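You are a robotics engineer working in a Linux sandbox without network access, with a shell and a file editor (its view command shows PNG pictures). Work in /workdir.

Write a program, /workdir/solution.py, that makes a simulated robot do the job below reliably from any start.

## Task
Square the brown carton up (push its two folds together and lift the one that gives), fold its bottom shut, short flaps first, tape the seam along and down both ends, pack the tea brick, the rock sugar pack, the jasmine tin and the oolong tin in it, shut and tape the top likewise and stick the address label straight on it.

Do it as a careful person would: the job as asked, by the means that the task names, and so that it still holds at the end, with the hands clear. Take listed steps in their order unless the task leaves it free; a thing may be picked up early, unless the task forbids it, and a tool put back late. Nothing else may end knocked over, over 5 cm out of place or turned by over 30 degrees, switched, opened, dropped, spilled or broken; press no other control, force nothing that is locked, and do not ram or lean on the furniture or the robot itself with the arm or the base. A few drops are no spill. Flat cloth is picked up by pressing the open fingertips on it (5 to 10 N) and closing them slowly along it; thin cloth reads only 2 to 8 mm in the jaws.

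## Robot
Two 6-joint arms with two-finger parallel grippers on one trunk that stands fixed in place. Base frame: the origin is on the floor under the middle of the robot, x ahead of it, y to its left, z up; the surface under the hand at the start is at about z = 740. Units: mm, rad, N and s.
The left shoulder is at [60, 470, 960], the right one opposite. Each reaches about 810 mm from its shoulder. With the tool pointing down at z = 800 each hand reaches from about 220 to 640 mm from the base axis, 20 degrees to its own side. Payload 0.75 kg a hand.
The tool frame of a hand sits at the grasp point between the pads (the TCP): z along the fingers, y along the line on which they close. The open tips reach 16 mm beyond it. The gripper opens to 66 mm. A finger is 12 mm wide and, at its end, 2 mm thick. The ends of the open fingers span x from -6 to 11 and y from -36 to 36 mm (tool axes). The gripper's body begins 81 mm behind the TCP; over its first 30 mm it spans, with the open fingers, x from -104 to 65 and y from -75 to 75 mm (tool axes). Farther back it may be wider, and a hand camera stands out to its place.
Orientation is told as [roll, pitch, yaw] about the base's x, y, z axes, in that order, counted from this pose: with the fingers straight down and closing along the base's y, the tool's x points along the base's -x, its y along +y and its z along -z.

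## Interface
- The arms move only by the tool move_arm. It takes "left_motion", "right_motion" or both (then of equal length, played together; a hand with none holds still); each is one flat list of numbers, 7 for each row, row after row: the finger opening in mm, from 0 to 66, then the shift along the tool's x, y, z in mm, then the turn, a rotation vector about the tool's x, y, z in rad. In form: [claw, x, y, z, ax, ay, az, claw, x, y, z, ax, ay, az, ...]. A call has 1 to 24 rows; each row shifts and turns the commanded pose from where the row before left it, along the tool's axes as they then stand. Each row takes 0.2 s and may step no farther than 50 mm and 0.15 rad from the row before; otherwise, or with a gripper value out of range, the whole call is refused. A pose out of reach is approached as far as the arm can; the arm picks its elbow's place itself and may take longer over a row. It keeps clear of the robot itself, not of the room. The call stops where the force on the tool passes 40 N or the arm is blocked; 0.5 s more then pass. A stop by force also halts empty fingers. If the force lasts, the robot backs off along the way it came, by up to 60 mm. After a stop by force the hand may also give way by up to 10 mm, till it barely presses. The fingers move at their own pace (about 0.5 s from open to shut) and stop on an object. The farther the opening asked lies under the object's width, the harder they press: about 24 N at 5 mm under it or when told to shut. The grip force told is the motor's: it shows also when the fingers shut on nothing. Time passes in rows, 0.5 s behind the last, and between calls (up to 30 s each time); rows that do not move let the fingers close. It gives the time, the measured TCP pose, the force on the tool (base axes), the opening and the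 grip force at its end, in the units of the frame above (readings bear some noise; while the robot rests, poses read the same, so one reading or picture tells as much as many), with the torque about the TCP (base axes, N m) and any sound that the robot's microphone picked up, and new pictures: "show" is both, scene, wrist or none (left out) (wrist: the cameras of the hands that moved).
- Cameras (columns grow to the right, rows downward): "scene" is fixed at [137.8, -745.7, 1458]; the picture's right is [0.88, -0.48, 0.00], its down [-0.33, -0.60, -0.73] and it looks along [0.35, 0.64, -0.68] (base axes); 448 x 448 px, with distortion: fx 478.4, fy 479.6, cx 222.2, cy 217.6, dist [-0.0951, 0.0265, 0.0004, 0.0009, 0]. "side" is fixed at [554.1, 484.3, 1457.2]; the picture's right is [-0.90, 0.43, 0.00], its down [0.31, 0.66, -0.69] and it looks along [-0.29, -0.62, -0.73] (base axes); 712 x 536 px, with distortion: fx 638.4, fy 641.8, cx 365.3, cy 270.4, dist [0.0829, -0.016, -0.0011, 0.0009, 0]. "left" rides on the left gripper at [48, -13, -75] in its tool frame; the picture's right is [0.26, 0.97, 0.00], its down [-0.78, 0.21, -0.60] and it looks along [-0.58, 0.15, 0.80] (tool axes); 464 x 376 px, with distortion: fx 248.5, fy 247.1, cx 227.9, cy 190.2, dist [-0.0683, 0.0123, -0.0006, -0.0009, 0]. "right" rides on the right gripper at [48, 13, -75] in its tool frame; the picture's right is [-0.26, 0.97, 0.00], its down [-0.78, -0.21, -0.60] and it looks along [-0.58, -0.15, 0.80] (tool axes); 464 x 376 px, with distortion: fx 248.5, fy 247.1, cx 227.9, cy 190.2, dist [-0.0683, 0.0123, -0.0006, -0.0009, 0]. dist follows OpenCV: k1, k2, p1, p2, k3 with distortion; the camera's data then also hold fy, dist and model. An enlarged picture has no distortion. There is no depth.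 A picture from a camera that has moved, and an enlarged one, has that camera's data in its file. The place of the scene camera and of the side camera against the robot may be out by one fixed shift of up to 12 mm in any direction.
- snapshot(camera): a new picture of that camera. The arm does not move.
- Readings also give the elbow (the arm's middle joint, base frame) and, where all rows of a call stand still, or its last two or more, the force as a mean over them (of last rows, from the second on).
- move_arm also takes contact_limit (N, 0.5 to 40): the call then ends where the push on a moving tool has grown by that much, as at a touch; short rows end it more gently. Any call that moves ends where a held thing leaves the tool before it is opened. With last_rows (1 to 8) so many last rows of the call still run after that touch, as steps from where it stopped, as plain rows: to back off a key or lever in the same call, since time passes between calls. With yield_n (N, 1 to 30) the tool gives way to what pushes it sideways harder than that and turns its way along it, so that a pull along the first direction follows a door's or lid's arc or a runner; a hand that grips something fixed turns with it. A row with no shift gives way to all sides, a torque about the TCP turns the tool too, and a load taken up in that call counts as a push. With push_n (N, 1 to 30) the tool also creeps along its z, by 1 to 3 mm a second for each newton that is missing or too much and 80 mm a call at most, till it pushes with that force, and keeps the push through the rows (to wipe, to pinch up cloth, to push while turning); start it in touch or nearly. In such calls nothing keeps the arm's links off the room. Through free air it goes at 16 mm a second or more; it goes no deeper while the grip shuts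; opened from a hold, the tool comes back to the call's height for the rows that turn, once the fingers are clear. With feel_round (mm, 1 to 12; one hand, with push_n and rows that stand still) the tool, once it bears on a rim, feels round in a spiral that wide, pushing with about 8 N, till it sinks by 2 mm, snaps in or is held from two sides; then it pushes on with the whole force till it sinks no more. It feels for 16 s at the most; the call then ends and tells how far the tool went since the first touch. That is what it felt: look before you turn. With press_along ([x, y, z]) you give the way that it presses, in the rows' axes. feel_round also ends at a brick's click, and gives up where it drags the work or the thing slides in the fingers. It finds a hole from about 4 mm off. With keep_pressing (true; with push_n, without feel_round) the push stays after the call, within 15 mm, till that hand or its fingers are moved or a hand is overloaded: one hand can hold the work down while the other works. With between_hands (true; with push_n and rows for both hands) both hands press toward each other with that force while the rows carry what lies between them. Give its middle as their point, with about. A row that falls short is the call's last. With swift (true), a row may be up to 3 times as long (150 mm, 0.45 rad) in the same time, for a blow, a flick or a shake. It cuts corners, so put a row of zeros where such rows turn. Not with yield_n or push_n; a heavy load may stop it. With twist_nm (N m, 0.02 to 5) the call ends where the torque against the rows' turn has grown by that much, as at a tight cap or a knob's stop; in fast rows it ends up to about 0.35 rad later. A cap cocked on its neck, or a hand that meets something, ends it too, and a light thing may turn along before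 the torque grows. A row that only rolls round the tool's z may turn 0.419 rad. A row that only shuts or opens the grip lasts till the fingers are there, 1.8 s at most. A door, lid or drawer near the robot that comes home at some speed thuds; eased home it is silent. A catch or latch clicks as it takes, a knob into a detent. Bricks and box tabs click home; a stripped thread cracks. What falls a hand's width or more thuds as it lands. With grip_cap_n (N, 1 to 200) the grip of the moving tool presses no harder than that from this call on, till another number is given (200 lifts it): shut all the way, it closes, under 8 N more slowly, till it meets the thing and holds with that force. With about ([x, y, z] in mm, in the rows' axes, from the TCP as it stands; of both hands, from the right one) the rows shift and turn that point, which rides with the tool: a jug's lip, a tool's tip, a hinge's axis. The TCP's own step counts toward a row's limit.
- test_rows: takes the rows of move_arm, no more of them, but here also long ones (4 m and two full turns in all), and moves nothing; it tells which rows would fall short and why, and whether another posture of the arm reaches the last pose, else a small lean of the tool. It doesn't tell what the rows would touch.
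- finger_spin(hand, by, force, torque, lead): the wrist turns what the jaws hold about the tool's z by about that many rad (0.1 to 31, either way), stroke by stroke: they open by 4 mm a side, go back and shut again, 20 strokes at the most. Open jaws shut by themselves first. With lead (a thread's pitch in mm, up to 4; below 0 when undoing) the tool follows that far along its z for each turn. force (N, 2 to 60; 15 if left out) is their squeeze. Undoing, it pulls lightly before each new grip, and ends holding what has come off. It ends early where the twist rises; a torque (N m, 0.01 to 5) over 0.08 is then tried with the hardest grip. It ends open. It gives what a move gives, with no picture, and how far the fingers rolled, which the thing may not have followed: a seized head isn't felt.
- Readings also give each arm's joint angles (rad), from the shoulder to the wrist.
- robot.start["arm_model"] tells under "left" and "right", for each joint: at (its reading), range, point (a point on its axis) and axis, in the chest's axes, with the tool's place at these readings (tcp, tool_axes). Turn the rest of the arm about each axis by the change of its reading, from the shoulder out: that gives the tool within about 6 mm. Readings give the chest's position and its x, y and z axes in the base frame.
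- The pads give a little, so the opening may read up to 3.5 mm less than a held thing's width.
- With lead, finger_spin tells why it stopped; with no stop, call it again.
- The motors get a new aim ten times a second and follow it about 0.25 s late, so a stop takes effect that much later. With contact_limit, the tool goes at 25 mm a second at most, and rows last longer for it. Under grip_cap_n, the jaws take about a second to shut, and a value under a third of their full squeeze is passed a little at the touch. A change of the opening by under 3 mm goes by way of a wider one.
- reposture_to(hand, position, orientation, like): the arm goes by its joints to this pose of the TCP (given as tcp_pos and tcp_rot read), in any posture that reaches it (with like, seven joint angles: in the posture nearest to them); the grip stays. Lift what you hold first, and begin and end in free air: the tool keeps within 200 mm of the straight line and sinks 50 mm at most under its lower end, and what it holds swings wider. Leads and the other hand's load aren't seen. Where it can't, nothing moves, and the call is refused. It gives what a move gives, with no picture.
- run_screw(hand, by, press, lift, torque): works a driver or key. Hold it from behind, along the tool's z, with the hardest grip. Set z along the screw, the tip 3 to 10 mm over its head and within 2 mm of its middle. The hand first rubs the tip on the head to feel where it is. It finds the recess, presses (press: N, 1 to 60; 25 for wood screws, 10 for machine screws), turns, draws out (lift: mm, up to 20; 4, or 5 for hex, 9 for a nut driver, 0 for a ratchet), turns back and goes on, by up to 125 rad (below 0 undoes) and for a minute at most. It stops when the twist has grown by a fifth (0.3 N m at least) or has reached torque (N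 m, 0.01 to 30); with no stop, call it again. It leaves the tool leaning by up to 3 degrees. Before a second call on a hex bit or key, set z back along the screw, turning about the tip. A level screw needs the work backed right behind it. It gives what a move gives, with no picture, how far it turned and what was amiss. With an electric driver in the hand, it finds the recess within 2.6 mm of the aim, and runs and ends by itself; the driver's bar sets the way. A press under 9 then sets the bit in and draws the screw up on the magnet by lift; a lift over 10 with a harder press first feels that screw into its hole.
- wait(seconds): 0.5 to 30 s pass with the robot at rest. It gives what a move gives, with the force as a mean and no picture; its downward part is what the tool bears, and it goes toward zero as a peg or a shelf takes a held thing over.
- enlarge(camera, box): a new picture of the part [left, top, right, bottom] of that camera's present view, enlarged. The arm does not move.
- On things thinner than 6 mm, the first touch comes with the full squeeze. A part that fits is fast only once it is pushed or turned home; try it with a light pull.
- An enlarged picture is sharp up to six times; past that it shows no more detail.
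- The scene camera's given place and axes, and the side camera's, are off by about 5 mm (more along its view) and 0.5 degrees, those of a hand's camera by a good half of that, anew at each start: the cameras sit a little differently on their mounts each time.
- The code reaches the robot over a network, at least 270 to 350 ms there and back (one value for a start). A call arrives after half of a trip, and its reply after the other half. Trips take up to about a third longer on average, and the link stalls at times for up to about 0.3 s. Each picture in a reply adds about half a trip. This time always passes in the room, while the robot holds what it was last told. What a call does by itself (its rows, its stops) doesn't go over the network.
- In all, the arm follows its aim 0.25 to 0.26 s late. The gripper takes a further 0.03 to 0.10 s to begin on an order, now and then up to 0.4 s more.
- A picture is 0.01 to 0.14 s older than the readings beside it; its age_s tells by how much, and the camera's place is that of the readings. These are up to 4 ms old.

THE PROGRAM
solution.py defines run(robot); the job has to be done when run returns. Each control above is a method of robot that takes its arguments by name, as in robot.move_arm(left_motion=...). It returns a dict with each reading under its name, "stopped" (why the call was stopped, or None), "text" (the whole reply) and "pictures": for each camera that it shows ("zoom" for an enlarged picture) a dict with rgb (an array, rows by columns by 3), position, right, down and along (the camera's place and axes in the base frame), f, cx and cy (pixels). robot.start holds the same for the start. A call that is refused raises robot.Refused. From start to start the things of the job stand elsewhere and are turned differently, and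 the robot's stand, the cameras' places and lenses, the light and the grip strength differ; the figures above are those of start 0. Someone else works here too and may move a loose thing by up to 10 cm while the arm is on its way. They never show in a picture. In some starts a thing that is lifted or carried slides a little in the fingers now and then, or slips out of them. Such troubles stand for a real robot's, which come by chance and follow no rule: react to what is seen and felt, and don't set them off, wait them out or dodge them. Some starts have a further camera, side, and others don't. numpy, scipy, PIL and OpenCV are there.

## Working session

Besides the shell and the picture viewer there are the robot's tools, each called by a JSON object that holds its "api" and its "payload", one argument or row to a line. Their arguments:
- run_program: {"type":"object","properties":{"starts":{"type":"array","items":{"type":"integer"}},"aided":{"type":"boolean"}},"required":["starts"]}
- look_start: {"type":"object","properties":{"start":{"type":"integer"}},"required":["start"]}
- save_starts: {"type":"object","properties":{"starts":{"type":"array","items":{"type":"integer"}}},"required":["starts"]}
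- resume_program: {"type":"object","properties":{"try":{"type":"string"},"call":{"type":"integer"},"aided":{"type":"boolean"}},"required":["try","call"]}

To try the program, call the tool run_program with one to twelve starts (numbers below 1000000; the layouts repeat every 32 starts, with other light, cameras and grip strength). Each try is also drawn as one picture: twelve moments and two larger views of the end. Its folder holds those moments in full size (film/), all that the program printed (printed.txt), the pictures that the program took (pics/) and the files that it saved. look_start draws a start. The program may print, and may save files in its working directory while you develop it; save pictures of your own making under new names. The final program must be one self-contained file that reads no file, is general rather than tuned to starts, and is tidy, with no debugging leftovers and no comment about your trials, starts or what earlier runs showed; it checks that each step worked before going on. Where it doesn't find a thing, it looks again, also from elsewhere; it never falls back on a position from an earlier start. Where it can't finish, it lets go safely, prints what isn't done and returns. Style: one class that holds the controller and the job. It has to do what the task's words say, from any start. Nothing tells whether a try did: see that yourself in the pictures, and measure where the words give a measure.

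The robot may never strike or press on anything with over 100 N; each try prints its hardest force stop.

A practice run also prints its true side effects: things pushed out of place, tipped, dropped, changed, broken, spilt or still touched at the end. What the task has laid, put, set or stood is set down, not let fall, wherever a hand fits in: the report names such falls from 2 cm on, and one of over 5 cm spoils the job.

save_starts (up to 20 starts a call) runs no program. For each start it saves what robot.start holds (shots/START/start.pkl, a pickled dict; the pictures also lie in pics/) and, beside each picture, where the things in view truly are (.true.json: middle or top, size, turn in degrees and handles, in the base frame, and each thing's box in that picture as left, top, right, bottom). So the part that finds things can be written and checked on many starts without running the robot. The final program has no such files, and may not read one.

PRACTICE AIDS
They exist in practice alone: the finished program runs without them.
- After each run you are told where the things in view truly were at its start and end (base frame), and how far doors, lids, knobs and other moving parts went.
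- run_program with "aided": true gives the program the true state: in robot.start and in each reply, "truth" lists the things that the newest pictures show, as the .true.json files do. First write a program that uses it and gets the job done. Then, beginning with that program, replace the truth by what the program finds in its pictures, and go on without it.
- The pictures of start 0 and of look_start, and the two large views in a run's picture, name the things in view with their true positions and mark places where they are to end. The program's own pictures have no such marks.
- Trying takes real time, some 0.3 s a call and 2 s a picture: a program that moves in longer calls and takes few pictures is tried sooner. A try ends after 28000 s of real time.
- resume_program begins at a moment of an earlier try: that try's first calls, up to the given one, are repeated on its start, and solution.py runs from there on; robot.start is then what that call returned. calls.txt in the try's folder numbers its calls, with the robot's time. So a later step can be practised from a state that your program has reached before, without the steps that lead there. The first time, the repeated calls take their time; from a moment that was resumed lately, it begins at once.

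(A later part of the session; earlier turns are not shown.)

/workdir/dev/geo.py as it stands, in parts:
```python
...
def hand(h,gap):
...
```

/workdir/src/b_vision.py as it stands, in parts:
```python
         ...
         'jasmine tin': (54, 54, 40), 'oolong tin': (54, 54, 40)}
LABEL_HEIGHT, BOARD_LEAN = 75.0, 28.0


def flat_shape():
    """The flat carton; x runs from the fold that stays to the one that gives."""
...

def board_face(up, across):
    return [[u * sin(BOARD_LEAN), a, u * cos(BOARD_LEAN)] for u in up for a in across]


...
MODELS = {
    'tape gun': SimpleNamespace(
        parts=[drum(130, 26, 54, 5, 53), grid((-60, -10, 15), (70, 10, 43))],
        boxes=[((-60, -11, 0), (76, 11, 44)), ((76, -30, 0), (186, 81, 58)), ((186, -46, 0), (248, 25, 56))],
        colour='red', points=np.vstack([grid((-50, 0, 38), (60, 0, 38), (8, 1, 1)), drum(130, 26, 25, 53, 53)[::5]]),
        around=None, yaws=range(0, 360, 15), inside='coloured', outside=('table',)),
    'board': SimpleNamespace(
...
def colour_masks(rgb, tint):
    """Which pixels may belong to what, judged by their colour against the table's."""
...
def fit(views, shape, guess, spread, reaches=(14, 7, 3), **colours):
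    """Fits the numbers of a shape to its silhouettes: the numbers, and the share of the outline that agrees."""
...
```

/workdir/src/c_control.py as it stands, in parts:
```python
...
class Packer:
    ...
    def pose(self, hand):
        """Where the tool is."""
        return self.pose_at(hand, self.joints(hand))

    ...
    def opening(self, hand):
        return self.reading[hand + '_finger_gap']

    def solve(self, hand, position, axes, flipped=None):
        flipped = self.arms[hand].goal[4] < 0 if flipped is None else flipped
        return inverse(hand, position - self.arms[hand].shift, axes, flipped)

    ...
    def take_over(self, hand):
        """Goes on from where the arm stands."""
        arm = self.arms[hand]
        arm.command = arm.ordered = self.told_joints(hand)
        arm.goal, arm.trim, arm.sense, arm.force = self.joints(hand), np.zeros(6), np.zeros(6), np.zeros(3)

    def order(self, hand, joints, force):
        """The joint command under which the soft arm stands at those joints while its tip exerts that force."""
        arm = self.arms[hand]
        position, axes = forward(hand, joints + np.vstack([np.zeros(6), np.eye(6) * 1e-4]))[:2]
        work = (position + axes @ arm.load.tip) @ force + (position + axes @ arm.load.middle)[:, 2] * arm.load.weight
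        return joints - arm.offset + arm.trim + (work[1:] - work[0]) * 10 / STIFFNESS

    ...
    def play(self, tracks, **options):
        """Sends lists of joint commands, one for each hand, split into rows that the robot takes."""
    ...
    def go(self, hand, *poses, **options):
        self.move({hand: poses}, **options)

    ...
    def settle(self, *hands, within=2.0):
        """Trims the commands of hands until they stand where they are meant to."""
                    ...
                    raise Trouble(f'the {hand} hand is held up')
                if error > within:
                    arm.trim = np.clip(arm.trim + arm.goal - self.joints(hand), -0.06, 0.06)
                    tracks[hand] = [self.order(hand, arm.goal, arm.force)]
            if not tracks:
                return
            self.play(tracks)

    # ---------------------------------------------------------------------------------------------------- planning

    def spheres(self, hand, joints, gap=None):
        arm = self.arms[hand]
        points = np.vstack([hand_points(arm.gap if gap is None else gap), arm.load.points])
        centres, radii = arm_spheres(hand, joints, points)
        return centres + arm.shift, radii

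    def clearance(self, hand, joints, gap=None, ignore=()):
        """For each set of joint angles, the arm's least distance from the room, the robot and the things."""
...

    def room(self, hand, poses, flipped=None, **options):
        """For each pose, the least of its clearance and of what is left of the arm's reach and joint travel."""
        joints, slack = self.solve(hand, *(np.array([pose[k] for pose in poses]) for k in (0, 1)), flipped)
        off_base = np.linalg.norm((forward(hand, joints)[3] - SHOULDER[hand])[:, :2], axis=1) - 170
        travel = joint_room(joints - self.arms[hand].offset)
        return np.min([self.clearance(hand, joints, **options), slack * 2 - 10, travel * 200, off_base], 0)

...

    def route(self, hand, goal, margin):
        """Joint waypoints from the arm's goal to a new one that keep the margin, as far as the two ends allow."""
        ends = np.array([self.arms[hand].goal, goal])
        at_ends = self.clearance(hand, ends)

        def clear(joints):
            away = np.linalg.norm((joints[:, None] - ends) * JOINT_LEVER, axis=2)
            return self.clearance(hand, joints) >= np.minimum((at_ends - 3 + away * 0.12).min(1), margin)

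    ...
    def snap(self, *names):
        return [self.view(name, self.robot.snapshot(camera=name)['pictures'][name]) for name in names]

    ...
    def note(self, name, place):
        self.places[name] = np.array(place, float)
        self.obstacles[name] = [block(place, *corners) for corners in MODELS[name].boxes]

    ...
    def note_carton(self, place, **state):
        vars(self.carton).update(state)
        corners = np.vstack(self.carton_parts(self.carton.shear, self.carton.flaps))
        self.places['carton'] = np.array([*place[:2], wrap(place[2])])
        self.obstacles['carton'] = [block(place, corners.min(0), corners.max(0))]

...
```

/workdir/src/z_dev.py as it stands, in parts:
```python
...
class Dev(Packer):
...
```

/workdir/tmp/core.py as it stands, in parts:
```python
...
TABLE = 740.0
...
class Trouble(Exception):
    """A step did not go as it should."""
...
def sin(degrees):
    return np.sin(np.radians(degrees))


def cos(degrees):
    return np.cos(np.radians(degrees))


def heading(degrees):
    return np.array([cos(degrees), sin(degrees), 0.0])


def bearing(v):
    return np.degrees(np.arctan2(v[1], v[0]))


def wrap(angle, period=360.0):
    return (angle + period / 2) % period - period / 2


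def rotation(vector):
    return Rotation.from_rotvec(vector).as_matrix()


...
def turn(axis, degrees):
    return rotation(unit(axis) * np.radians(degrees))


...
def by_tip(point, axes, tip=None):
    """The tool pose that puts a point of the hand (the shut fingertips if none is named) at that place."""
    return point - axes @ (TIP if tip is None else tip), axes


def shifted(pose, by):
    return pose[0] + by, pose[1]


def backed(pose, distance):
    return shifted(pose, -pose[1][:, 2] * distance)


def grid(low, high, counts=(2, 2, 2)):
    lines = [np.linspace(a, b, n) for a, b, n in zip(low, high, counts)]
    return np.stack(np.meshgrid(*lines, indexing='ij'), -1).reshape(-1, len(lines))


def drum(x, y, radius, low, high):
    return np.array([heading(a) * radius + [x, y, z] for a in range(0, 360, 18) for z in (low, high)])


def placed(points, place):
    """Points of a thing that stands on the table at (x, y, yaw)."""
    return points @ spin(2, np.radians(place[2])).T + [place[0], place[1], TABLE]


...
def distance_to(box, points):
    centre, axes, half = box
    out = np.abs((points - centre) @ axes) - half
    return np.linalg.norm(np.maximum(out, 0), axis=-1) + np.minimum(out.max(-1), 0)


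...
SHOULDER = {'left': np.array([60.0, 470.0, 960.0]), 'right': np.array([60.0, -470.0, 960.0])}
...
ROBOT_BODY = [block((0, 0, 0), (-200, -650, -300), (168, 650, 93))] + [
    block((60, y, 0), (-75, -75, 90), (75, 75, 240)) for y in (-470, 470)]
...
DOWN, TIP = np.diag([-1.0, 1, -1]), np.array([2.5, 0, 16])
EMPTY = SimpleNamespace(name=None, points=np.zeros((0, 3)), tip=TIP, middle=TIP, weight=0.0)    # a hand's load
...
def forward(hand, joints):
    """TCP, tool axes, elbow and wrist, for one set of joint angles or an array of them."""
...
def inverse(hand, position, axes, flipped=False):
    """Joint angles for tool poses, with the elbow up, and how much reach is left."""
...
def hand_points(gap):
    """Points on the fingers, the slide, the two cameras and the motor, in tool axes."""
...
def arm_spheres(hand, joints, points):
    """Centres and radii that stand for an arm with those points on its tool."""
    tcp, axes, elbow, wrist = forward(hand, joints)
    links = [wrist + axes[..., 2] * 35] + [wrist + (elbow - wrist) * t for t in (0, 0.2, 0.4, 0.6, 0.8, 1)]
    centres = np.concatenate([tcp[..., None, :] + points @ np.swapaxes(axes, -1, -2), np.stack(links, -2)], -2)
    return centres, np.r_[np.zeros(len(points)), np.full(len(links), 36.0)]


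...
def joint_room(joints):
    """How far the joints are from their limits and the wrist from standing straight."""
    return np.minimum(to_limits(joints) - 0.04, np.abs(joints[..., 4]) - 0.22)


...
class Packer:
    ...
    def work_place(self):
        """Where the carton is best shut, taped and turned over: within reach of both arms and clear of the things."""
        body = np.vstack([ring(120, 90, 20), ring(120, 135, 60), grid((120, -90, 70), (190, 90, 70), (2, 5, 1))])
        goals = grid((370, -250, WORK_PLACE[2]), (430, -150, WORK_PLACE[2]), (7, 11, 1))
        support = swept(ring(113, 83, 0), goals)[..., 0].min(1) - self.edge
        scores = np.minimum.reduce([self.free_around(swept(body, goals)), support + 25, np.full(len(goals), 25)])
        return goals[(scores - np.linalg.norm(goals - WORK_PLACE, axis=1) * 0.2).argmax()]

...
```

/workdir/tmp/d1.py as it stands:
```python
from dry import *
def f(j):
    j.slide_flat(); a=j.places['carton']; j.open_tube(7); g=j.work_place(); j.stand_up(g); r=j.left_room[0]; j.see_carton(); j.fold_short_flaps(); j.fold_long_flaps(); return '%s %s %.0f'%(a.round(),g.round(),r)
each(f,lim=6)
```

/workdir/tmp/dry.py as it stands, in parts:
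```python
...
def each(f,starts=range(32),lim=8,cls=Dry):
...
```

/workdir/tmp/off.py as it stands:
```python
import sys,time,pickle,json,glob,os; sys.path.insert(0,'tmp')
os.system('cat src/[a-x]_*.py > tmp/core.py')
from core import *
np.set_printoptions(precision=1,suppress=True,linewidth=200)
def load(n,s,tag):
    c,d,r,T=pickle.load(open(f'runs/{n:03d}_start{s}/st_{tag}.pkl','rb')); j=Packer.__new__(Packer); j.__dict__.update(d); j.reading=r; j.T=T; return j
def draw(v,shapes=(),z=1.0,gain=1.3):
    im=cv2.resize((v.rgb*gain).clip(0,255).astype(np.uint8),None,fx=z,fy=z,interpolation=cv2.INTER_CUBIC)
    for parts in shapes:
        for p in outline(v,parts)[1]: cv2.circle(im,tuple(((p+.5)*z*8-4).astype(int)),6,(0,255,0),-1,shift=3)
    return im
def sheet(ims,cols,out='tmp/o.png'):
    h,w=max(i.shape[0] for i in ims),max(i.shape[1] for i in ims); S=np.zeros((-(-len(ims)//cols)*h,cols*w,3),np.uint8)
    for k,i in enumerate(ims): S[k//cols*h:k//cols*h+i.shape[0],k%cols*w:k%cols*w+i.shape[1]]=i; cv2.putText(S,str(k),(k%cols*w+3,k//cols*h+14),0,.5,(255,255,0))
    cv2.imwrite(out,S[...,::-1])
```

```bash
cd /workdir; for r in 040 044 046 047 048 049 053; do echo "=== $r"; cat runs/${r}_start7/solution.py; done | cut -c1-260
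```

```text
=== 040
import sys; sys.path.insert(0,'/workdir/dev')
from lib2 import *
@guarded
def run(robot):
    b=start(robot,(39,177)); c=np.array([396,-153.5,0]); a=unit([-.89,.46,0]); n=np.cross(a,Z); box=[cbox(c,a,930)]
    g=np.array((45,0,-4)); q0=b.q('right'); print(q0)
    b.move(right=jpath('right',[q0,(-.2,-.2,1.95,0,.3,.2),(-.2,-.3,2.2,0,-.45,.2)]),show='scene'); b.rep('right'); print(b.last['right_joint angles'])
    P=lambda x,z,f:gunpose3(c+a*x+n*4+Z*z,gunframe(azi(n),f),g)
    def go(x,z,f,**k):
        p,R=P(x,z,f); b.to('right',p,R,step=8,**k); b.rep2((x,z,f))
    b.transit('right',*P(-165,890,185),None,box,(GUNPTS-g)@GR,flip=True,show='scene'); gunrep(b)
    go(-122,885,185); go(-105,885,185)
    go(-105,915,185); go(-105,950,185); go(-92,955,180); go(-65,935,165); go(-10,930,150); zoom(b,c-a*80+Z*915,80,'side')
    b.by('left',Z*55,step=10); b.by('left',Z*20+a*40+n*160,show='scene'); b.rep2('left off')
    go(40,928,140); go(100,928,130); zoom(b,c+a*80+Z*915,55)
=== 044
import sys; sys.path.insert(0,'/workdir/dev')
from lib2 import *
import lib1
@guarded
def run(robot):
    b=start(robot,(43,182)); c=np.array([396,-153.5,0]); a=unit([-.89,.46,0]); n=np.cross(a,Z); box=[cbox(c,a,930)]
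    g=np.array((47,9,-3))
    P=lambda x,z,f:gunpose3(c+a*x-n*3+Z*z,gunframe(azi(n),f),g)
    def go(x,z,f,**k):
        p,R=P(x,z,f); b.to('right',p,R,step=8,**k); b.rep2((x,z,f)); gunin(b,c,a)
    go(-135,880,185,show='scene'); go(-110,880,185)
    go(-110,915,185); go(-110,950,185); go(-98,955,180); go(-70,935,165); go(-10,930,150); zoom(b,c-a*80+Z*915,80,'side')
    b.by('left',Z*55,step=10); b.by('left',Z*20+a*40+n*160,show='scene'); b.rep2('left off')
    go(40,928,140); go(100,928,130); zoom(b,c+a*80+Z*915,55)
=== 046
import sys; sys.path.insert(0,'/workdir/dev')
from lib2 import *
import lib1
@guarded
def run(robot):
    b=start(robot,(44,192)); c=np.array([397,-151.5,0]); a=unit([-.89,.46,0]); n=np.cross(a,Z); box=[cbox(c,a,930)]
    g=np.array((53,0,-3))
    P=lambda x,z,f:gunpose3(c+a*x-n*3+Z*z,gunframe(azi(n),f),g)
    def go(x,z,f,**k):
        p,R=P(x,z,f); b.to('right',p,R,step=8,**k); gun4(b,c,a,(x,z,f))
    go(20,926,150); go(50,926,150); go(80,926,150); zoom(b,c+a*60+Z*915,55); go(105,926,150); zoom(b,c+a*60+Z*915,55)
    go(105,926,140); go(105,926,132); go(105,926,125);  zoom(b,c+a*60+Z*915,55)
    go(120,936,125); go(135,936,125); go(142,925,125); zoom(b,c+a*110+Z*900,55); go(140,905,125); go(132,885,125); go(126,865,125); zoom(b,c+a*110+Z*900,55)
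    go(126,865,140); go(126,865,150); go(126,865,160); zoom(b,c+a*110+Z*900,55); go(160,880,160); zoom(b,c+a*110+Z*900,55)
=== 047
import sys; sys.path.insert(0,'/workdir/dev')
from lib2 import *
import lib1
@guarded
def run(robot):
    b=start(robot,(46,193)); c=np.array([397,-151.5,0]); a=unit([-.89,.46,0]); n=np.cross(a,Z); box=[cbox(c,a,930)]
    g=np.array((53,0,-3))
    P=lambda x,z,f:gunpose3(c+a*x-n*1+Z*z,gunframe(azi(n),f),g)
    def go(x,z,f,**k):
        p,R=P(x,z,f); b.to('right',p,R,step=8,**k); gun4(b,c,a,(x,z,f))
    go(60,926,145)
    R=lean(-95,55,'d405_up'); p=c+n*60+a*10
    b.jmove('left',tcp(p+Z*960,R),R,0); b.fix('left',tcp(p+Z*950,R),n=1); b.by('left',-Z*62,step=12,show='scene'); b.rep3('press')
    go(105,924,128); go(122,926,122); go(130,920,120); go(126,905,120); go(118,890,120); go(114,875,120); go(114,855,120); zoom(b,c+a*110+Z*900,55)
    go(160,865,125); go(200,900,140); go(200,980,150)
    b.by('left',Z*70,step=15)
    p,R=lookpose('left',c+a*110+Z*900,-a*1+-n*.9-Z*.9,260,-Z); b.transit('left',p,R,66,box,show='both')
=== 048
import sys; sys.path.insert(0,'/workdir/dev')
from lib2 import *
import lib1
@guarded
def run(robot):
    b=start(robot,(47,198)); c=np.array([397,-151.5,0]); a=unit([-.89,.46,0]); n=np.cross(a,Z); box=[cbox(c,a,930)]
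    g=np.array((53,0,-3))
    P=lambda x,z,f:gunpose3(c+a*x+n*1+Z*z,gunframe(azi(n),f),g)
    def go(x,z,f,**k):
        p,R=P(x,z,f); b.to('right',p,R,step=8,**k); gun4(b,c,a,(x,z,f))
    go(118,926,112); go(124,922,100); go(120,912,95); go(112,900,95); go(110,885,98); go(110,870,102); go(110,855,106); zoom(b,c+a*110+Z*900,55)
    go(110,855,120);go(160,865,125); go(200,900,140); go(220,980,150)
    b.by('left',Z*70,step=15)
    p,R=lookpose('left',c+a*110+Z*900,-a*1+-n*.9-Z*.9,260,-Z); b.transit('left',p,R,66,box,show='both')
=== 049
import sys; sys.path.insert(0,'/workdir/dev')
from lib2 import *
import lib1
@guarded
def run(robot):
    b=start(robot,(48,211)); c=np.array([397,-151.5,0]); a=unit([-.89,.46,0]); n=np.cross(a,Z); box=[cbox(c,a,930)]
    g=np.array((53,0,-3))
    b.by('left',[0,200,100])
    b.by('right',Z*60)
    qa,qb=(-.2,-.2,1.95,0,.3,.2),(-.2,-.3,2.2,0,-.45,.2)
    b.transit('right',*fk('right',qb)[:2],None,box,(GUNPTS-g)@GR,flip=True)
    G=Rz(D(10)); R=G@GR; p=np.array([360,-624,769.])+G@[45,0,-2]
    b.move(right=jpath('right',[qb,qa,ik('right',p+Z*280,R)[0]]),show='scene'); gunin(b,c,a)
    b.to('right',p+Z*40,R); b.fix('right',p+Z*40,n=1); b.by('right',-Z*42,step=8); b.grip('right',50); b.by('right',Z*120,show='scene'); b.tr('gun')
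    # flip
    c,a,n=cframe(b); print(c,a)
    def left(roll,tilt,P,sq):
        R=rv(a*D(roll))@lean(azi(-a),90,'d405_up'); R=rv(np.cross(Z,-a)*D(tilt))@R
        return tcp(P+a*(113-sq),R),R
    def right(P,sq):
        R=frame(unit(a+n*.7-Z*.55),x=a)
        return tcp(P-a*(113-sq),R),R
    P=c+Z*872
    for s in(1,-1):
        print(s,[(r,ik('left',*left(s*r,t,P+Z*z,10))[0]) for r,t,z in((180,20,0),(135,0,40),(90,0,40),(45,0,30),(0,30,-75))])
    print(ik('right',*right(P,0)),ik('right',*right(P-Z*75,0)))
=== 053
import sys; sys.path.insert(0,'/workdir/dev')
from lib2 import *
import lib1
@guarded
def run(robot):
    b=start(robot,(49,221)); c,a,n=cframe(b); box=[cbox(c,a,930)]
    def left(P,sq):
        R=lean(azi(-a)-10,55,'d405_up')
        return tcp(P+a*(113-sq*1.2)+n*max(sq,0)*1.3,R),R
    def right(P,sq):
        R=frame(unit(a+n*.7-Z*.55),x=a)
        return tcp(P-a*(113-sq)+n*max(sq,0)*.5,R),R
    P=c+Z*858-n*45
    b.transit('left',*left(P,-30),0,box); b.transit('right',*right(P,-30),0,box)
    b.fix('left',left(P,-30)[0],n=1); b.fix('right',right(P,-30)[0],n=1,show='scene')
    def both(y,z,sq,**k):
        b.move(left=left(P+Z*z+n*y,sq),right=right(P+Z*z+n*y,sq),step=8,**k); b.rep3((y,z))
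    both(0,0,0); both(0,0,22); b.r.snapshot(camera='left'); b.r.snapshot(camera='right'); both(10,45,22); both(25,70,22); both(30,80,22); both(35,90,22); both(35,100,22,show='scene');b.r.snapshot(camera='left'); b.r.snapshot(camera='right'); both(35,50,22); bo
    b.move(left=(b.cmd['left'][0]+Z*150+a*20,),right=(b.cmd['right'][0]+Z*150-a*20,))
    b.by('left',[0,200,50])
    b.transit('right',[350,-480,1000],lean(40,60),55,[cbox(c,a,910,(115,130))],show='scene')
    c,a,n=cframe(b); T=truth(b.last); print(c,a,n)
    # pinch flip
    E=c+n*54+Z*740; R=rv(np.cross(Z,n)*D(10))@frame(n,y=Z); off=-n*(185-15)+Z*166; e=np.cross(Z,n)
    b.transit('right',E+off-R[:,2]*55,R,55,[cbox(c-n*38,a,908,(115,93))]); b.fix('right',E+off-R[:,2]*55,n=1); b.by('right',R[:,2]*55,step=15,show='both'); b.grip('right',0); b.rep3('pinch')
    for al in(30,60,90):
        Q=rv(e*D(al)); E2=E-n*al/90*137+Z*(10 if al<90 else 8)
        b.to('right',E2+Q@off,rv(e*D(al*8/9))@R,step=15,turn=.08,**({'show':'scene'} if al in(60,90) else {})); b.rep3(al)
    b.by('right',[0,0,-10]); b.grip('right',40); b.by('right',[0,0,60],show='scene'); b.tr('carton')
```

View /workdir/start0/pics/000_side.png

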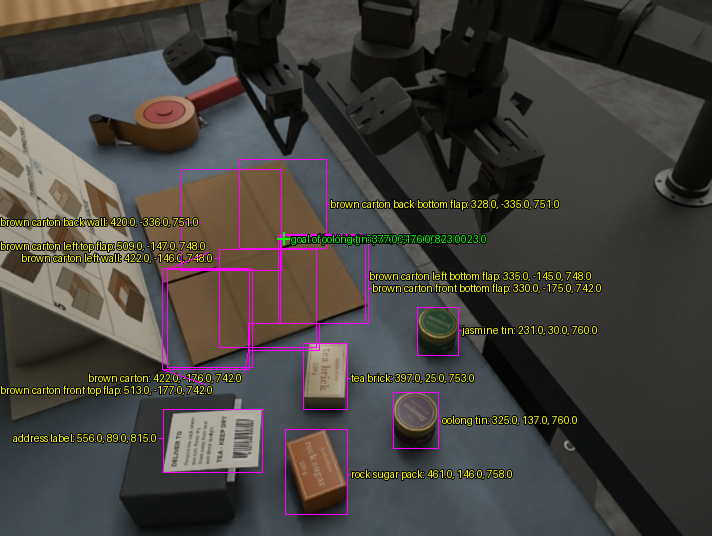

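```bash
cd /workdir; cat > tmp/t5.py <<'E'
from dry import *
np.set_printoptions(precision=2,suppress=True,linewidth=200)
def gun(phi): return np.column_stack([cos(phi)*Z-sin(phi)*X, sin(phi)*Z+cos(phi)*X, Y])
ROL=np.array([235,-33.5,29.])
for name,M,fl in (('x=nose flipped',np.diag([1.,-1,-1]),True),('x=tail',DOWN,False)):
  for place in ((400,-170,110),(400,-170,100),(430,-230,110),(380,-150,110)):
    for top in (183.5,106):
        tip=M.T@(ROL-(55,0,25)); out=[]
        for a,z,f in ((-160,-64,195),(-125,-64,195),(-125,0,195),(-113,12,185),(-60,12,165),(0,12,160),(100,12,150),(125,0,105),(125,-68,104),(230,-20,120)):
            R=turn(Z,place[2])@gun(f)@M; p=placed(np.array([a,0,top+z]),place)-R@tip
            q,s=inverse('right',p,R,fl); w=forward('right',q)[3]; c,r=arm_spheres('right',q,hand_points(22))
            out.append((*q[3:],s,np.linalg.norm((w-SHOULDER['right'])[:2]),min((distance_to(b,c)-r).min() for b in ROBOT_BODY)))
        out=np.array(out); print(name,place,top,'\n  q4',out[:,0],'\n  q5',out[:,1],'\n  q6',out[:,2],'slack %.0f base %.0f body'%(out[:,3].min(),out[:,4].min()),out[:,5].round()[-4:])
E
OMP_NUM_THREADS=1 python3 tmp/t5.py; OMP_NUM_THREADS=1 python3 tmp/d1.py | cut -c1-100
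```

```text
x=nose flipped (400, -170, 110) 183.5 
  q4 [-0.39 -0.21 -0.28  0.03  0.82  1.05  1.28  1.34  1.29  1.5 ] 
  q5 [-0.95 -0.92 -0.65 -0.53 -0.69 -0.85 -1.03 -1.17 -1.2  -1.18] 
  q6 [ 0.5   0.39  0.49  0.06 -0.95 -1.21 -1.56 -2.34 -2.22 -2.44] slack 22 base 226 body [217. 102.  44. 115.]
x=nose flipped (400, -170, 110) 106 
  q4 [-0.33 -0.18 -0.2   0.02  0.62  0.88  1.16  1.28  1.25  1.44] 
  q5 [-1.26 -1.27 -0.99 -0.87 -0.93 -1.01 -1.11 -1.21 -1.24 -1.19] 
  q6 [ 0.37  0.32  0.37  0.07 -0.67 -0.92 -1.32 -2.18 -2.1  -2.28] slack 25 base 226 body [159.  40. -15.  39.]
x=nose flipped (400, -170, 100) 183.5 
  q4 [-0.02  0.21  0.29  0.66  1.11  1.24  1.39  1.46  1.42  1.6 ] 
  q5 [-0.93 -0.94 -0.63 -0.63 -0.91 -1.03 -1.16 -1.24 -1.26 -1.27] 
  q6 [ 0.27  0.14  0.03 -0.48 -1.16 -1.33 -1.68 -2.55 -2.44 -2.71] slack -32 base 191 body [217. 128.  63. 125.]
x=nose flipped (400, -170, 100) 106 
  q4 [-0.01  0.17  0.2   0.47  0.94  1.11  1.31  1.41  1.39  1.56] 
  q5 [-1.34 -1.34 -1.01 -0.93 -1.06 -1.13 -1.2  -1.26 -1.27 -1.27] 
  q6 [ 0.26  0.22  0.16 -0.2  -0.85 -1.06 -1.45 -2.4  -2.34 -2.58] slack -29 base 191 body [162.  56. -15.  77.]
x=nose flipped (430, -230, 110) 183.5 
  q4 [-0.66 -0.52 -0.65 -0.48  0.43  0.84  1.16  1.23  1.17  1.38] 
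  q5 [-0.99 -0.96 -0.74 -0.59 -0.55 -0.71 -0.95 -1.14 -1.2  -1.15] 
  q6 [ 0.67  0.58  0.77  0.5  -0.64 -1.05 -1.46 -2.17 -2.03 -2.17] slack 79 base 240 body [203. 118.  63. 122.]
x=nose flipped (430, -230, 110) 106 
  q4 [-0.58 -0.45 -0.5  -0.34  0.3   0.64  1.02  1.16  1.12  1.31] 
  q5 [-1.23 -1.24 -1.01 -0.89 -0.86 -0.94 -1.06 -1.21 -1.26 -1.18] 
  q6 [ 0.48  0.42  0.55  0.31 -0.46 -0.77 -1.19 -2.   -1.9  -2.01] slack 82 base 240 body [163.  56. -15.  55.]
x=nose flipped (380, -150, 110) 183.5 
  q4 [-0.27 -0.07 -0.1   0.26  0.94  1.13  1.32  1.39  1.34  1.57] 
  q5 [-0.94 -0.92 -0.63 -0.54 -0.77 -0.92 -1.08 -1.19 -1.22 -1.21] 
  q6 [ 0.43  0.31  0.34 -0.14 -1.04 -1.26 -1.61 -2.41 -2.29 -2.63] slack 3 base 215 body [219.  95.  32. 115.]
x=nose flipped (380, -150, 110) 106 
  q4 [-0.23 -0.06 -0.07  0.18  0.75  0.97  1.22  1.33  1.3   1.51] 
  q5 [-1.29 -1.29 -0.99 -0.88 -0.97 -1.06 -1.14 -1.22 -1.25 -1.21] 
  q6 [ 0.33  0.28  0.3  -0.02 -0.74 -0.97 -1.37 -2.25 -2.18 -2.44] slack 6 base 215 body [151.  27. -15.  37.]
x=tail (400, -170, 110) 183.5 
  q4 [ 2.75  2.93  2.86 -3.11 -2.32 -2.09 -1.86 -1.8  -1.85 -1.64] 
  q5 [0.95 0.92 0.65 0.53 0.69 0.85 1.03 1.17 1.2  1.18] 
  q6 [ 0.5   0.39  0.49  0.06 -0.95 -1.21 -1.56 -2.34 -2.22 -2.44] slack 22 base 226 body [184. 102.  44. 115.]
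x=tail (400, -170, 110) 106 
  q4 [ 2.81  2.97  2.94 -3.12 -2.52 -2.26 -1.98 -1.86 -1.9  -1.7 ] 
  q5 [1.26 1.27 0.99 0.87 0.93 1.01 1.11 1.21 1.24 1.19] 
  q6 [ 0.37  0.32  0.37  0.07 -0.67 -0.92 -1.32 -2.18 -2.1  -2.28] slack 25 base 226 body [116.  40. -15.  39.]
x=tail (400, -170, 100) 183.5 
  q4 [ 3.13 -2.93 -2.86 -2.48 -2.03 -1.9  -1.75 -1.68 -1.72 -1.54] 
  q5 [0.93 0.94 0.63 0.63 0.91 1.03 1.16 1.24 1.26 1.27] 
  q6 [ 0.27  0.14  0.03 -0.48 -1.16 -1.33 -1.68 -2.55 -2.44 -2.71] slack -32 base 191 body [190. 128.  63. 125.]
x=tail (400, -170, 100) 106 
  q4 [ 3.13 -2.97 -2.94 -2.67 -2.2  -2.03 -1.83 -1.73 -1.75 -1.58] 
  q5 [1.34 1.34 1.01 0.93 1.06 1.13 1.2  1.26 1.27 1.27] 
  q6 [ 0.26  0.22  0.16 -0.2  -0.85 -1.06 -1.45 -2.4  -2.34 -2.58] slack -29 base 191 body [125.  56. -15.  65.]
x=tail (430, -230, 110) 183.5 
  q4 [ 2.48  2.62  2.49  2.66 -2.71 -2.31 -1.98 -1.91 -1.97 -1.76] 
  q5 [0.99 0.96 0.74 0.59 0.55 0.71 0.95 1.14 1.2  1.15] 
  q6 [ 0.67  0.58  0.77  0.5  -0.64 -1.05 -1.46 -2.17 -2.03 -2.17] slack 79 base 240 body [197. 118.  63. 122.]
x=tail (430, -230, 110) 106 
  q4 [ 2.57  2.69  2.64  2.8  -2.84 -2.5  -2.12 -1.98 -2.02 -1.83] 
  q5 [1.23 1.24 1.01 0.89 0.86 0.94 1.06 1.21 1.26 1.18] 
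  q6 [ 0.48  0.42  0.55  0.31 -0.46 -0.77 -1.19 -2.   -1.9  -2.01] slack 82 base 240 body [135.  56. -15.  55.]
x=tail (380, -150, 110) 183.5 
  q4 [ 2.87  3.07  3.04 -2.88 -2.2  -2.01 -1.82 -1.76 -1.81 -1.57] 
  q5 [0.94 0.92 0.63 0.54 0.77 0.92 1.08 1.19 1.22 1.21] 
  q6 [ 0.43  0.31  0.34 -0.14 -1.04 -1.26 -1.61 -2.41 -2.29 -2.63] slack 3 base 215 body [178.  95.  32. 115.]
x=tail (380, -150, 110) 106 
  q4 [ 2.91  3.08  3.07 -2.97 -2.4  -2.17 -1.92 -1.81 -1.84 -1.63] 
  q5 [1.29 1.29 0.99 0.88 0.97 1.06 1.14 1.22 1.25 1.21] 
  q6 [ 0.33  0.28  0.3  -0.02 -0.74 -0.97 -1.37 -2.25 -2.18 -2.44] slack 6 base 215 body [105.  27. -15.  37.]
0 [ 360. -280.  -90.] [ 380. -180.  110.] 10 | 
1 [ 380. -240.  -90.] [ 400. -170.  110.] 13 | open_tube l jasmine tin 0; open_tube l oolong tin 1; 
2 [ 400. -250.  -84.] [ 410. -170.  110.] 14 | 
3 [ 380. -220.  -96.] [ 410. -170.  110.] 13 | open_tube l jasmine tin 4
4 [ 380. -250.  -78.] [ 400. -170.  110.] 10 | 
5 [ 400. -220.  -84.] [ 400. -170.  110.] 14 | open_tube l jasmine tin 4
6 [ 360. -310.  -84.] [ 400. -170.  110.] 8 | open_tube l jasmine tin 4
7 [ 380. -250.  -90.] [ 400. -170.  110.] 13 | 
8 [ 380. -250.  -96.] [ 400. -180.  110.] 14 | 
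9 [ 340. -280.  -84.] [ 400. -170.  110.] 8 | 
10 [ 380. -200.  -96.] [ 400. -170.  110.] 13 | 
11 [ 380. -260.  -90.] [ 400. -170.  110.] 13 | 
12 [ 400. -220.  -84.] [ 400. -170.  110.] 14 | 
13 [ 380. -230.  -96.] [ 400. -170.  110.] 13 | open_tube l jasmine tin 3
14 [ 380. -300.  -90.] [ 420. -210.  110.] 14 | open_tube l jasmine tin 3; travel/fold_long_flaps r 
15 [ 380. -250.  -90.] [ 400. -170.  110.] 13 | 
16 [ 380. -240.  -78.] [ 400. -170.  110.] 10 | 
17 [ 400. -270.  -90.] [ 410. -170.  110.] 15 | 
18 [ 400. -220.  -84.] [ 400. -170.  110.] 14 | 
19 [ 380. -190.  -96.] [ 400. -170.  110.] 13 | 
20 [ 400. -280.  -90.] [ 400. -190.  110.] 16 | open_tube l jasmine tin 3
21 [ 400. -200.  -90.] [ 400. -170.  110.] 15 | 
22 [ 360. -230.  -78.] [ 400. -170.  110.] 8 | travel/stand_up r base 6
23 [ 380. -280.  -96.] [ 400. -170.  110.] 13 | 
24 [ 340. -250.  -84.] [ 400. -170.  110.] 8 | 
25 [ 400. -250.  -84.] [ 410. -170.  110.] 14 | 
26 [ 340. -330.  -84.] [ 410. -210.  110.] 10 | slide_flat l tea brick 3; stand_up r base 5
27 [ 406. -256.  -86.] [ 400. -170.  110.] 16 | open_tube l jasmine tin 1; open_tube l oolong tin 1;
28 [ 400. -190.  -96.] [ 400. -170.  110.] 17 | 
29 [ 380. -240.  -90.] [ 400. -170.  110.] 13 | open_tube l jasmine tin 3
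30 [ 360. -240.  -96.] [ 400. -170.  110.] 9 | 
31 [ 340. -250.  -96.] [ 400. -170.  110.] 8 | open_tube r tape gun 6
```

```bash
cd /workdir; cat > tmp/g2.py <<'E'
from off import *
P,V,arm=pickle.load(open('runs/080_start20/gun.pkl','rb')); j=load(79,20,'shut')
for v in V: v.masks=colour_masks(v.rgb,np.median(j.cameras['right'].tints,0))
sheet([draw(v,gain=1.8) for v in V[2:]],2)
E
python3 tmp/g2.py; cat runs/080_start20/printed.txt
```

```text
(np.float64(11.405016645834028), [3])
22.4
{'name': 'red tape gun', 'centre': [515.0, -590.0, 769.0], 'size': [307.0, 125.0, 58.0], 'yaw': -12.0, 'tilt': 0, 'foot_top_z': [740.0, 798.0], 'handles': [[420.0, -588.0, 769.0]]} (array([ 461. , -599. ,  763.7]), array([[ 1. , -0.1,  0. ],
       [-0.1, -1. ,  0. ],
       [ 0. , -0. , -1. ]]))
{'name': 'red tape gun', 'centre': [516.0, -589.0, 812.0], 'size': [307.0, 125.0, 58.0], 'yaw': -8.0, 'tilt': 18, 'foot_top_z': [737.0, 886.0], 'handles': [[425.0, -594.0, 840.0]]}
```

View /workdir/tmp/o.png

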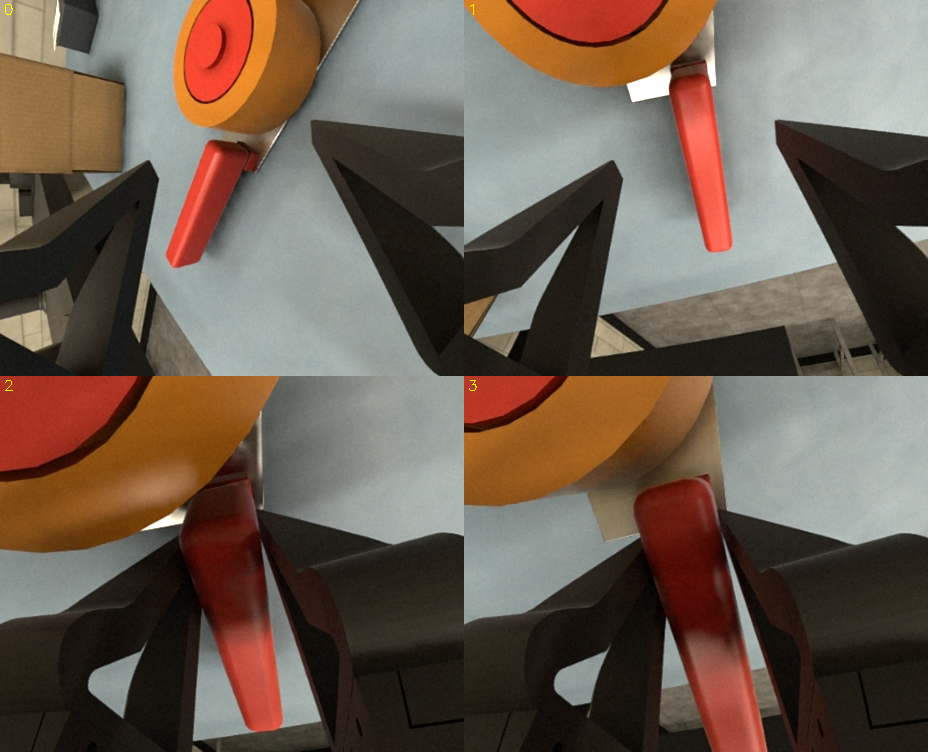

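```bash
cd /workdir; python3 - <<'E'
import re
p='src/c_control.py'; s=open(p).read()
old=s[s.index("    def room(self, hand, poses"):s.index("    def route(self")]
new='''    def room(self, hand, plans, flipped=None, **options):
        """For each list of poses, the least of its clearance and of what is left of the arm's reach and joint travel."""
        joints, slack = self.solve(hand, *(np.array([[pose[k] for pose in plan] for plan in plans]) for k in (0, 1)),
                                   flipped)
        off_base = np.linalg.norm((forward(hand, joints)[3] - SHOULDER[hand])[..., :2], axis=-1) - 170
        travel = joint_room(joints - self.arms[hand].offset)
        room = np.min([self.clearance(hand, joints, **options), slack * 2 - 10, travel * 200, off_base], 0).min(1)
        return np.where((np.abs(np.diff(joints, axis=1)) > 2.5).any((1, 2)), -100, room)

    def choose(self, hand, make, *choices, enough=20, least=0, **options):
        """The poses that make gives for the choices with enough room, or else the most; earlier choices are preferred."""
        ranks = list(product(*(range(len(values)) for values in choices)))
        plans = [make(*(values[k] for values, k in zip(choices, rank))) for rank in ranks]
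        room = self.room(hand, plans, **options)
        best = (np.minimum(room, enough) - np.sum(ranks, 1) * 0.7).argmax()
        self.left_room = room[best], [values[k] for values, k in zip(choices, ranks[best])], plans[best]  # DEV
        if room[best] < least:
            raise Trouble(f'the {hand} hand has no room')
        return plans[best]

'''
s=s.replace(old,new)
s=s.replace('''    # ---------------------------------------------------------------------------------------------------- planning
''','''    def hold(self, hand, name, origin, axes):
        """Notes that a hand holds a thing, whose place is given in the tool's axes."""
        model = MODELS[name]
        points = np.vstack([grid(low, high, (3, 3, 2)) for low, high in model.boxes])
        self.obstacles.pop(name, None)
        self.arms[hand].load = SimpleNamespace(name=name, origin=origin, axes=axes, points=origin + points @ axes.T,
                                               tip=origin + axes @ model.tip, middle=origin + axes @ model.middle,
                                               weight=model.weight)

    def carrying(self, hand, origin, axes):
        """The tool pose that puts what a hand holds at that place."""
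        load = self.arms[hand].load
        return by_tip(origin, axes @ load.axes.T, load.origin)

    def carried(self, hand):
        """The place of what a hand holds."""
        load, (position, axes) = self.arms[hand].load, self.pose(hand)
        return position + axes @ load.origin, axes @ load.axes

    # ---------------------------------------------------------------------------------------------------- planning
''')
open(p,'w').write(s)
p='src/b_vision.py'; s=open(p).read()
s=s.replace("""around=None, yaws=range(0, 360, 15), inside='coloured', outside=('table',)),""","""around=None, yaws=range(0, 360, 15), inside='coloured', outside=('table',),
        tip=np.array([235.0, -33.5, 29]), middle=np.array([115.0, 10, 26]), weight=4.0),""")
s=s.replace("""def board_face(up""","""def gun_axes(angle):
    \"\"\"The hanging tape gun in the carton's axes; its nose points down at 180 and toward -x at 90.\"\"\"
    return np.column_stack([Z * cos(angle) - X * sin(angle), Z * sin(angle) + X * cos(angle), Y])


def board_face(up""")
s=s.replace("""LABEL_HEIGHT, BOARD_LEAN = 75.0, 28.0
""","""LABEL_HEIGHT, BOARD_LEAN = 75.0, 28.0
GUN_GRIP, GUN_NOSE, ON_GUN, ROLLER = np.array([55.0, 0, 25]), np.array([247.0, -33.5, 0]), np.diag([1.0, -1, -1]), 12.0
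GUN_STAND = np.array([490.0, -575, TABLE])                      # where the gun's nose is when it is lifted
""")
open(p,'w').write(s)
E
cat > src/f_tape.py <<'E'

    # ------------------------------------------------------------------------------------------------------- taping

    def gun_way(self, place, side):
        """Places of the gun that tip it up on its nose, as the fingers cannot hold it level, and swing it round."""
        nose, ahead = placed(GUN_NOSE, place), bearing(GUN_STAND - SHOULDER['right'])
        change = wrap(ahead + side * 30 - place[2])
        stops = [(nose + (GUN_STAND - nose) * t, place[2] + change * t, 45 * t) for t in np.linspace(0, 1, 6)]
        stops += [(GUN_STAND + Z * min(swing, 95), ahead + side * swing, 45) for swing in range(45, 181, 15)]
        turned = [(point, turn(Z, yaw) @ turn(Y, pitch)) for point, yaw, pitch in stops]
        return [by_tip(point, axes, GUN_NOSE) for point, axes in turned]

    def skewed(self, place, skew):
        """The gun's place once it has been turned about the spot where it is gripped."""
        return np.r_[(placed(GUN_GRIP, place) - heading(place[2] + skew) * GUN_GRIP[0])[:2], place[2] + skew]

    def cross_wrist(self, bend):
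        """Takes the right wrist through its straight posture to that bend."""
        arm = self.arms['right']
        begin = np.r_[arm.goal[:3], arm.offset[3], arm.goal[4], arm.offset[5]]
        arm.goal, arm.trim = np.r_[begin[:4], bend, begin[5]], np.zeros(6)
        for joints in (begin, arm.goal):
            self.play({'right': [self.order('right', joints, arm.force)]})
        if np.abs(self.joints('right') - arm.goal).max() > 0.25:
            self.take_over('right')
            raise Trouble('the wrist did not bend over')

    def see_gun_in_hand(self):
        """Measures how the gun sits in the fingers, by its red handle and the rim of its hub."""
        view, (position, axes) = self.snap('right')[0], self.pose('right')
        hub = drum(130, 26, 37, 52, 53)
        parts = [grid((-55, -10, 14), (71.5, 10, 42)), hub[hub[:, 0] < 120]]

        def seat(values):
            own = rotation(np.radians([0, *values[2:]])) @ ON_GUN
            return by_tip(np.array([values[0], 0, values[1]]), own, GUN_GRIP)

        def shape(values):
            origin, own = seat(values)
            return [position + (origin + part @ own.T) @ axes.T for part in parts]

        fits = [fit([view], shape, (0, 0, pivot, 0), (10, 6, 10, 4), (9, 4, 2, 1.2), inside='red', outside=('not red',))
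                for pivot in (0, -12, -24, 12)]
        values, agreeing = max(fits, key=lambda result: result[1])
        self.seen = [view], values, agreeing, shape(values)
        if agreeing < 0.3 or self.opening('right') < 12:
            raise Trouble('the tape gun is not in the hand')
        self.hold('right', 'tape gun', *seat(values))
        print('   in hand', values, round(agreeing, 2), self.true_gun())

    def take_gun(self):
        """Picks up the tape gun and lets it hang from the level right hand."""
        place = self.see('tape gun', 'right')

        def plan(skew, side):
            way = [(origin + axes @ GUN_GRIP, axes @ ON_GUN) for origin, axes in self.gun_way(self.skewed(place, skew), side)]
            return [shifted(way[0], Z * 70)] + way

        way = self.choose('right', plan, (0, 3, -3, 6, -6, 9, -9), (1, -1), enough=6, gap=44, ignore=('tape gun', 'table'))
        self.travel('right', way[0], 44)
        self.settle('right')
        self.go('right', way[1], step=14)
        self.settle('right')
        if not 15 < self.grip('right', 0) < 27:
            self.grip('right', 50)
            self.go('right', way[0])
            raise Trouble('the tape gun was missed')
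        self.see_gun_in_hand()
        self.go('right', *way[2:7], step=16)
        self.see_gun_in_hand()
        self.go('right', *way[7:], step=22)
        self.see_gun_in_hand()
        self.cross_wrist(-0.45)
        self.see_gun_in_hand()

    def return_gun(self, place):
        """Lays the gun down at that place, by the way that it was picked up."""
        def plan(skew, side):
            way = [self.carrying('right', *stop) for stop in self.gun_way(self.skewed(place, skew), side)]
            return way[::-1] + [backed(way[0], 75)]

        self.see_gun_in_hand()
        way = self.choose('right', plan, (0, 3, -3, 6, -6, 9, -9, 13, -13), (1, -1), enough=6, flipped=False, ignore=('table',))
        joints = self.solve('right', *way[0], False)[0]
        self.travel('right', np.r_[joints[:3], 0, -0.45, 0])
        self.cross_wrist(0.45)
        self.go('right', *way[:-6], step=22)
        self.go('right', *way[-6:-1], step=16)
        self.arms['right'].load = EMPTY
        self.go('right', way[-2])
        self.grip('right', 44)
        self.go('right', way[-1], step=20)
        self.note('tape gun', place)
E
cat >> src/z_dev.py <<'E'

def true_gun(s):
    t = s.robot.new.get('red tape gun')
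    if not t or s.arms['right'].load.name != 'tape gun': return ''
    o, a = s.carried('right')
    return 'true-held handle', np.array(t['handles'][0]) - (o + a @ [0, 0, 29]), 'centre', np.array(t['centre']) - (o + a @ [93.5, 17, 29]), 'tilt', t['tilt'], round(np.degrees(np.arccos(a[2, 2])))
Dev.true_gun = true_gun

E
cat > tmp/d3.py <<'E'
from dry import *
class D(Dry):
    def see(s,name,hand): return s.places[name]
    def see_gun_in_hand(s): s.hold('right','tape gun',*by_tip(np.zeros(3),ON_GUN,GUN_GRIP))
    def grip(s,h,g): s.arms[h].gap=g; return 22
    def cross_wrist(s,b): s.arms['right'].goal=np.r_[s.arms['right'].goal[:3],0,b,0]; s.arms['right'].ordered=s.arms['right'].goal
def f(j):
    j.note_carton(j.work_place(),lying=False); P=j.places['tape gun']; j.held={'tape gun'}
    j.take_gun(); a=j.left_room[:2]; q=j.solve('right',*j.left_room[2][-1],False)[0]; j.return_gun(P); return '%s %.0f %s %.0f %s %s'%(P.round(),*a,*j.left_room[:2],q.round(2).tolist())
each(f,lim=10,cls=D)
E
OMP_NUM_THREADS=1 python3 tmp/d3.py
```

```text
0 [ 329. -668.   15.] 44 [0, 1] 42 [0, 1] [-0.32, 0.28, 1.64, 0.13, 0.44, -0.18] | 
1 [ 339. -539.    7.] 34 [0, 1] 34 [0, 1] [-0.32, 0.28, 1.64, 0.13, 0.44, -0.18] | 
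2 [ 506. -562.   -6.] 12 [6, 1] 12 [6, 1] [-0.32, 0.28, 1.64, 0.13, 0.44, -0.18] | 
3 [ 473. -510.   32.] 44 [0, 1] 34 [0, 1] [-0.32, 0.28, 1.64, 0.13, 0.44, -0.18] | 
4 [ 402. -535.    9.] 35 [0, 1] 35 [0, 1] [-0.32, 0.28, 1.64, 0.13, 0.44, -0.18] | 
5 [ 467. -563.   29.] 44 [0, 1] 23 [0, 1] [-0.32, 0.28, 1.64, 0.13, 0.44, -0.18] | 
6 [ 404. -630.   10.] 44 [0, 1] 44 [0, 1] [-0.32, 0.28, 1.64, 0.13, 0.44, -0.18] | 
7 [ 362. -623.   11.] 44 [0, 1] 44 [0, 1] [-0.32, 0.28, 1.64, 0.13, 0.44, -0.18] | 
8 [ 374. -616.   24.] 44 [0, 1] 40 [0, 1] [-0.32, 0.28, 1.64, 0.13, 0.44, -0.18] | 
9 [ 392. -624.   17.] 44 [0, 1] 44 [0, 1] [-0.32, 0.28, 1.64, 0.13, 0.44, -0.18] | 
10 [ 336. -526.    6.] 25 [0, 1] 25 [0, 1] [-0.32, 0.28, 1.64, 0.13, 0.44, -0.18] | 
11 [ 366. -592.   -6.] 22 [0, 1] 22 [0, 1] [-0.32, 0.28, 1.64, 0.13, 0.44, -0.18] | 
12 [ 445. -574.   31.] 44 [0, 1] 44 [0, 1] [-0.32, 0.28, 1.64, 0.13, 0.44, -0.18] | 
13 [ 468. -527.   20.] 44 [0, 1] 44 [0, 1] [-0.32, 0.28, 1.64, 0.13, 0.44, -0.18] | 
14 [ 357. -629.    9.] 44 [0, 1] 44 [0, 1] [-0.32, 0.28, 1.64, 0.13, 0.44, -0.18] | 
15 [ 362. -575.   10.] 44 [0, 1] 44 [0, 1] [-0.32, 0.28, 1.64, 0.13, 0.44, -0.18] | 
16 [ 439. -536.   -0.] 15 [3, 1] 15 [3, 1] [-0.32, 0.28, 1.64, 0.13, 0.44, -0.18] | 
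17 [ 413. -621.   10.] 44 [0, 1] 44 [0, 1] [-0.32, 0.28, 1.64, 0.13, 0.44, -0.18] | 
18 [ 419. -509.   -4.] 13 [9, 1] 13 [9, 1] [-0.32, 0.28, 1.64, 0.13, 0.44, -0.18] | 
19 [ 361. -521.   11.] 34 [0, 1] 34 [0, 1] [-0.32, 0.28, 1.64, 0.13, 0.44, -0.18] | 
20 [ 417. -582.  349.] 15 [6, 1] 15 [6, 1] [-0.32, 0.28, 1.64, 0.13, 0.44, -0.18] | 
21 [ 406. -489.   -2.] 8 [9, 1] 8 [9, 1] [-0.32, 0.28, 1.64, 0.13, 0.44, -0.18] | 
22 [ 399. -520.   -6.] 14 [9, 1] 14 [9, 1] [-0.32, 0.28, 1.64, 0.13, 0.44, -0.18] | 
23 [ 360. -622.   10.] 44 [0, 1] 44 [0, 1] [-0.32, 0.28, 1.64, 0.13, 0.44, -0.18] | 
24 [ 356. -578.   10.] 44 [0, 1] 44 [0, 1] [-0.32, 0.28, 1.64, 0.13, 0.44, -0.18] | 
25 [ 407. -547.    7.] 35 [0, 1] 35 [0, 1] [-0.32, 0.28, 1.64, 0.13, 0.44, -0.18] | 
26 [ 355. -642.    5.] 44 [0, 1] 44 [0, 1] [-0.32, 0.28, 1.64, 0.13, 0.44, -0.18] | 
27 [ 348. -610.    1.] 44 [0, 1] 44 [0, 1] [-0.32, 0.28, 1.64, 0.13, 0.44, -0.18] | 
28 [ 407. -563.   30.] 44 [0, 1] 44 [0, 1] [-0.32, 0.28, 1.64, 0.13, 0.44, -0.18] | 
29 [ 384. -584.   17.] 44 [0, 1] 44 [0, 1] [-0.32, 0.28, 1.64, 0.13, 0.44, -0.18] | 
30 [ 432. -483.   11.] 14 [0, 1] 14 [0, 1] [-0.32, 0.28, 1.64, 0.13, 0.44, -0.18] | 
31 [ 393. -427.    2.] 11 [-6, -1] 11 [-6, -1] [-0.32, 0.28, 1.64, 0.13, 0.44, -0.18] | 
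```

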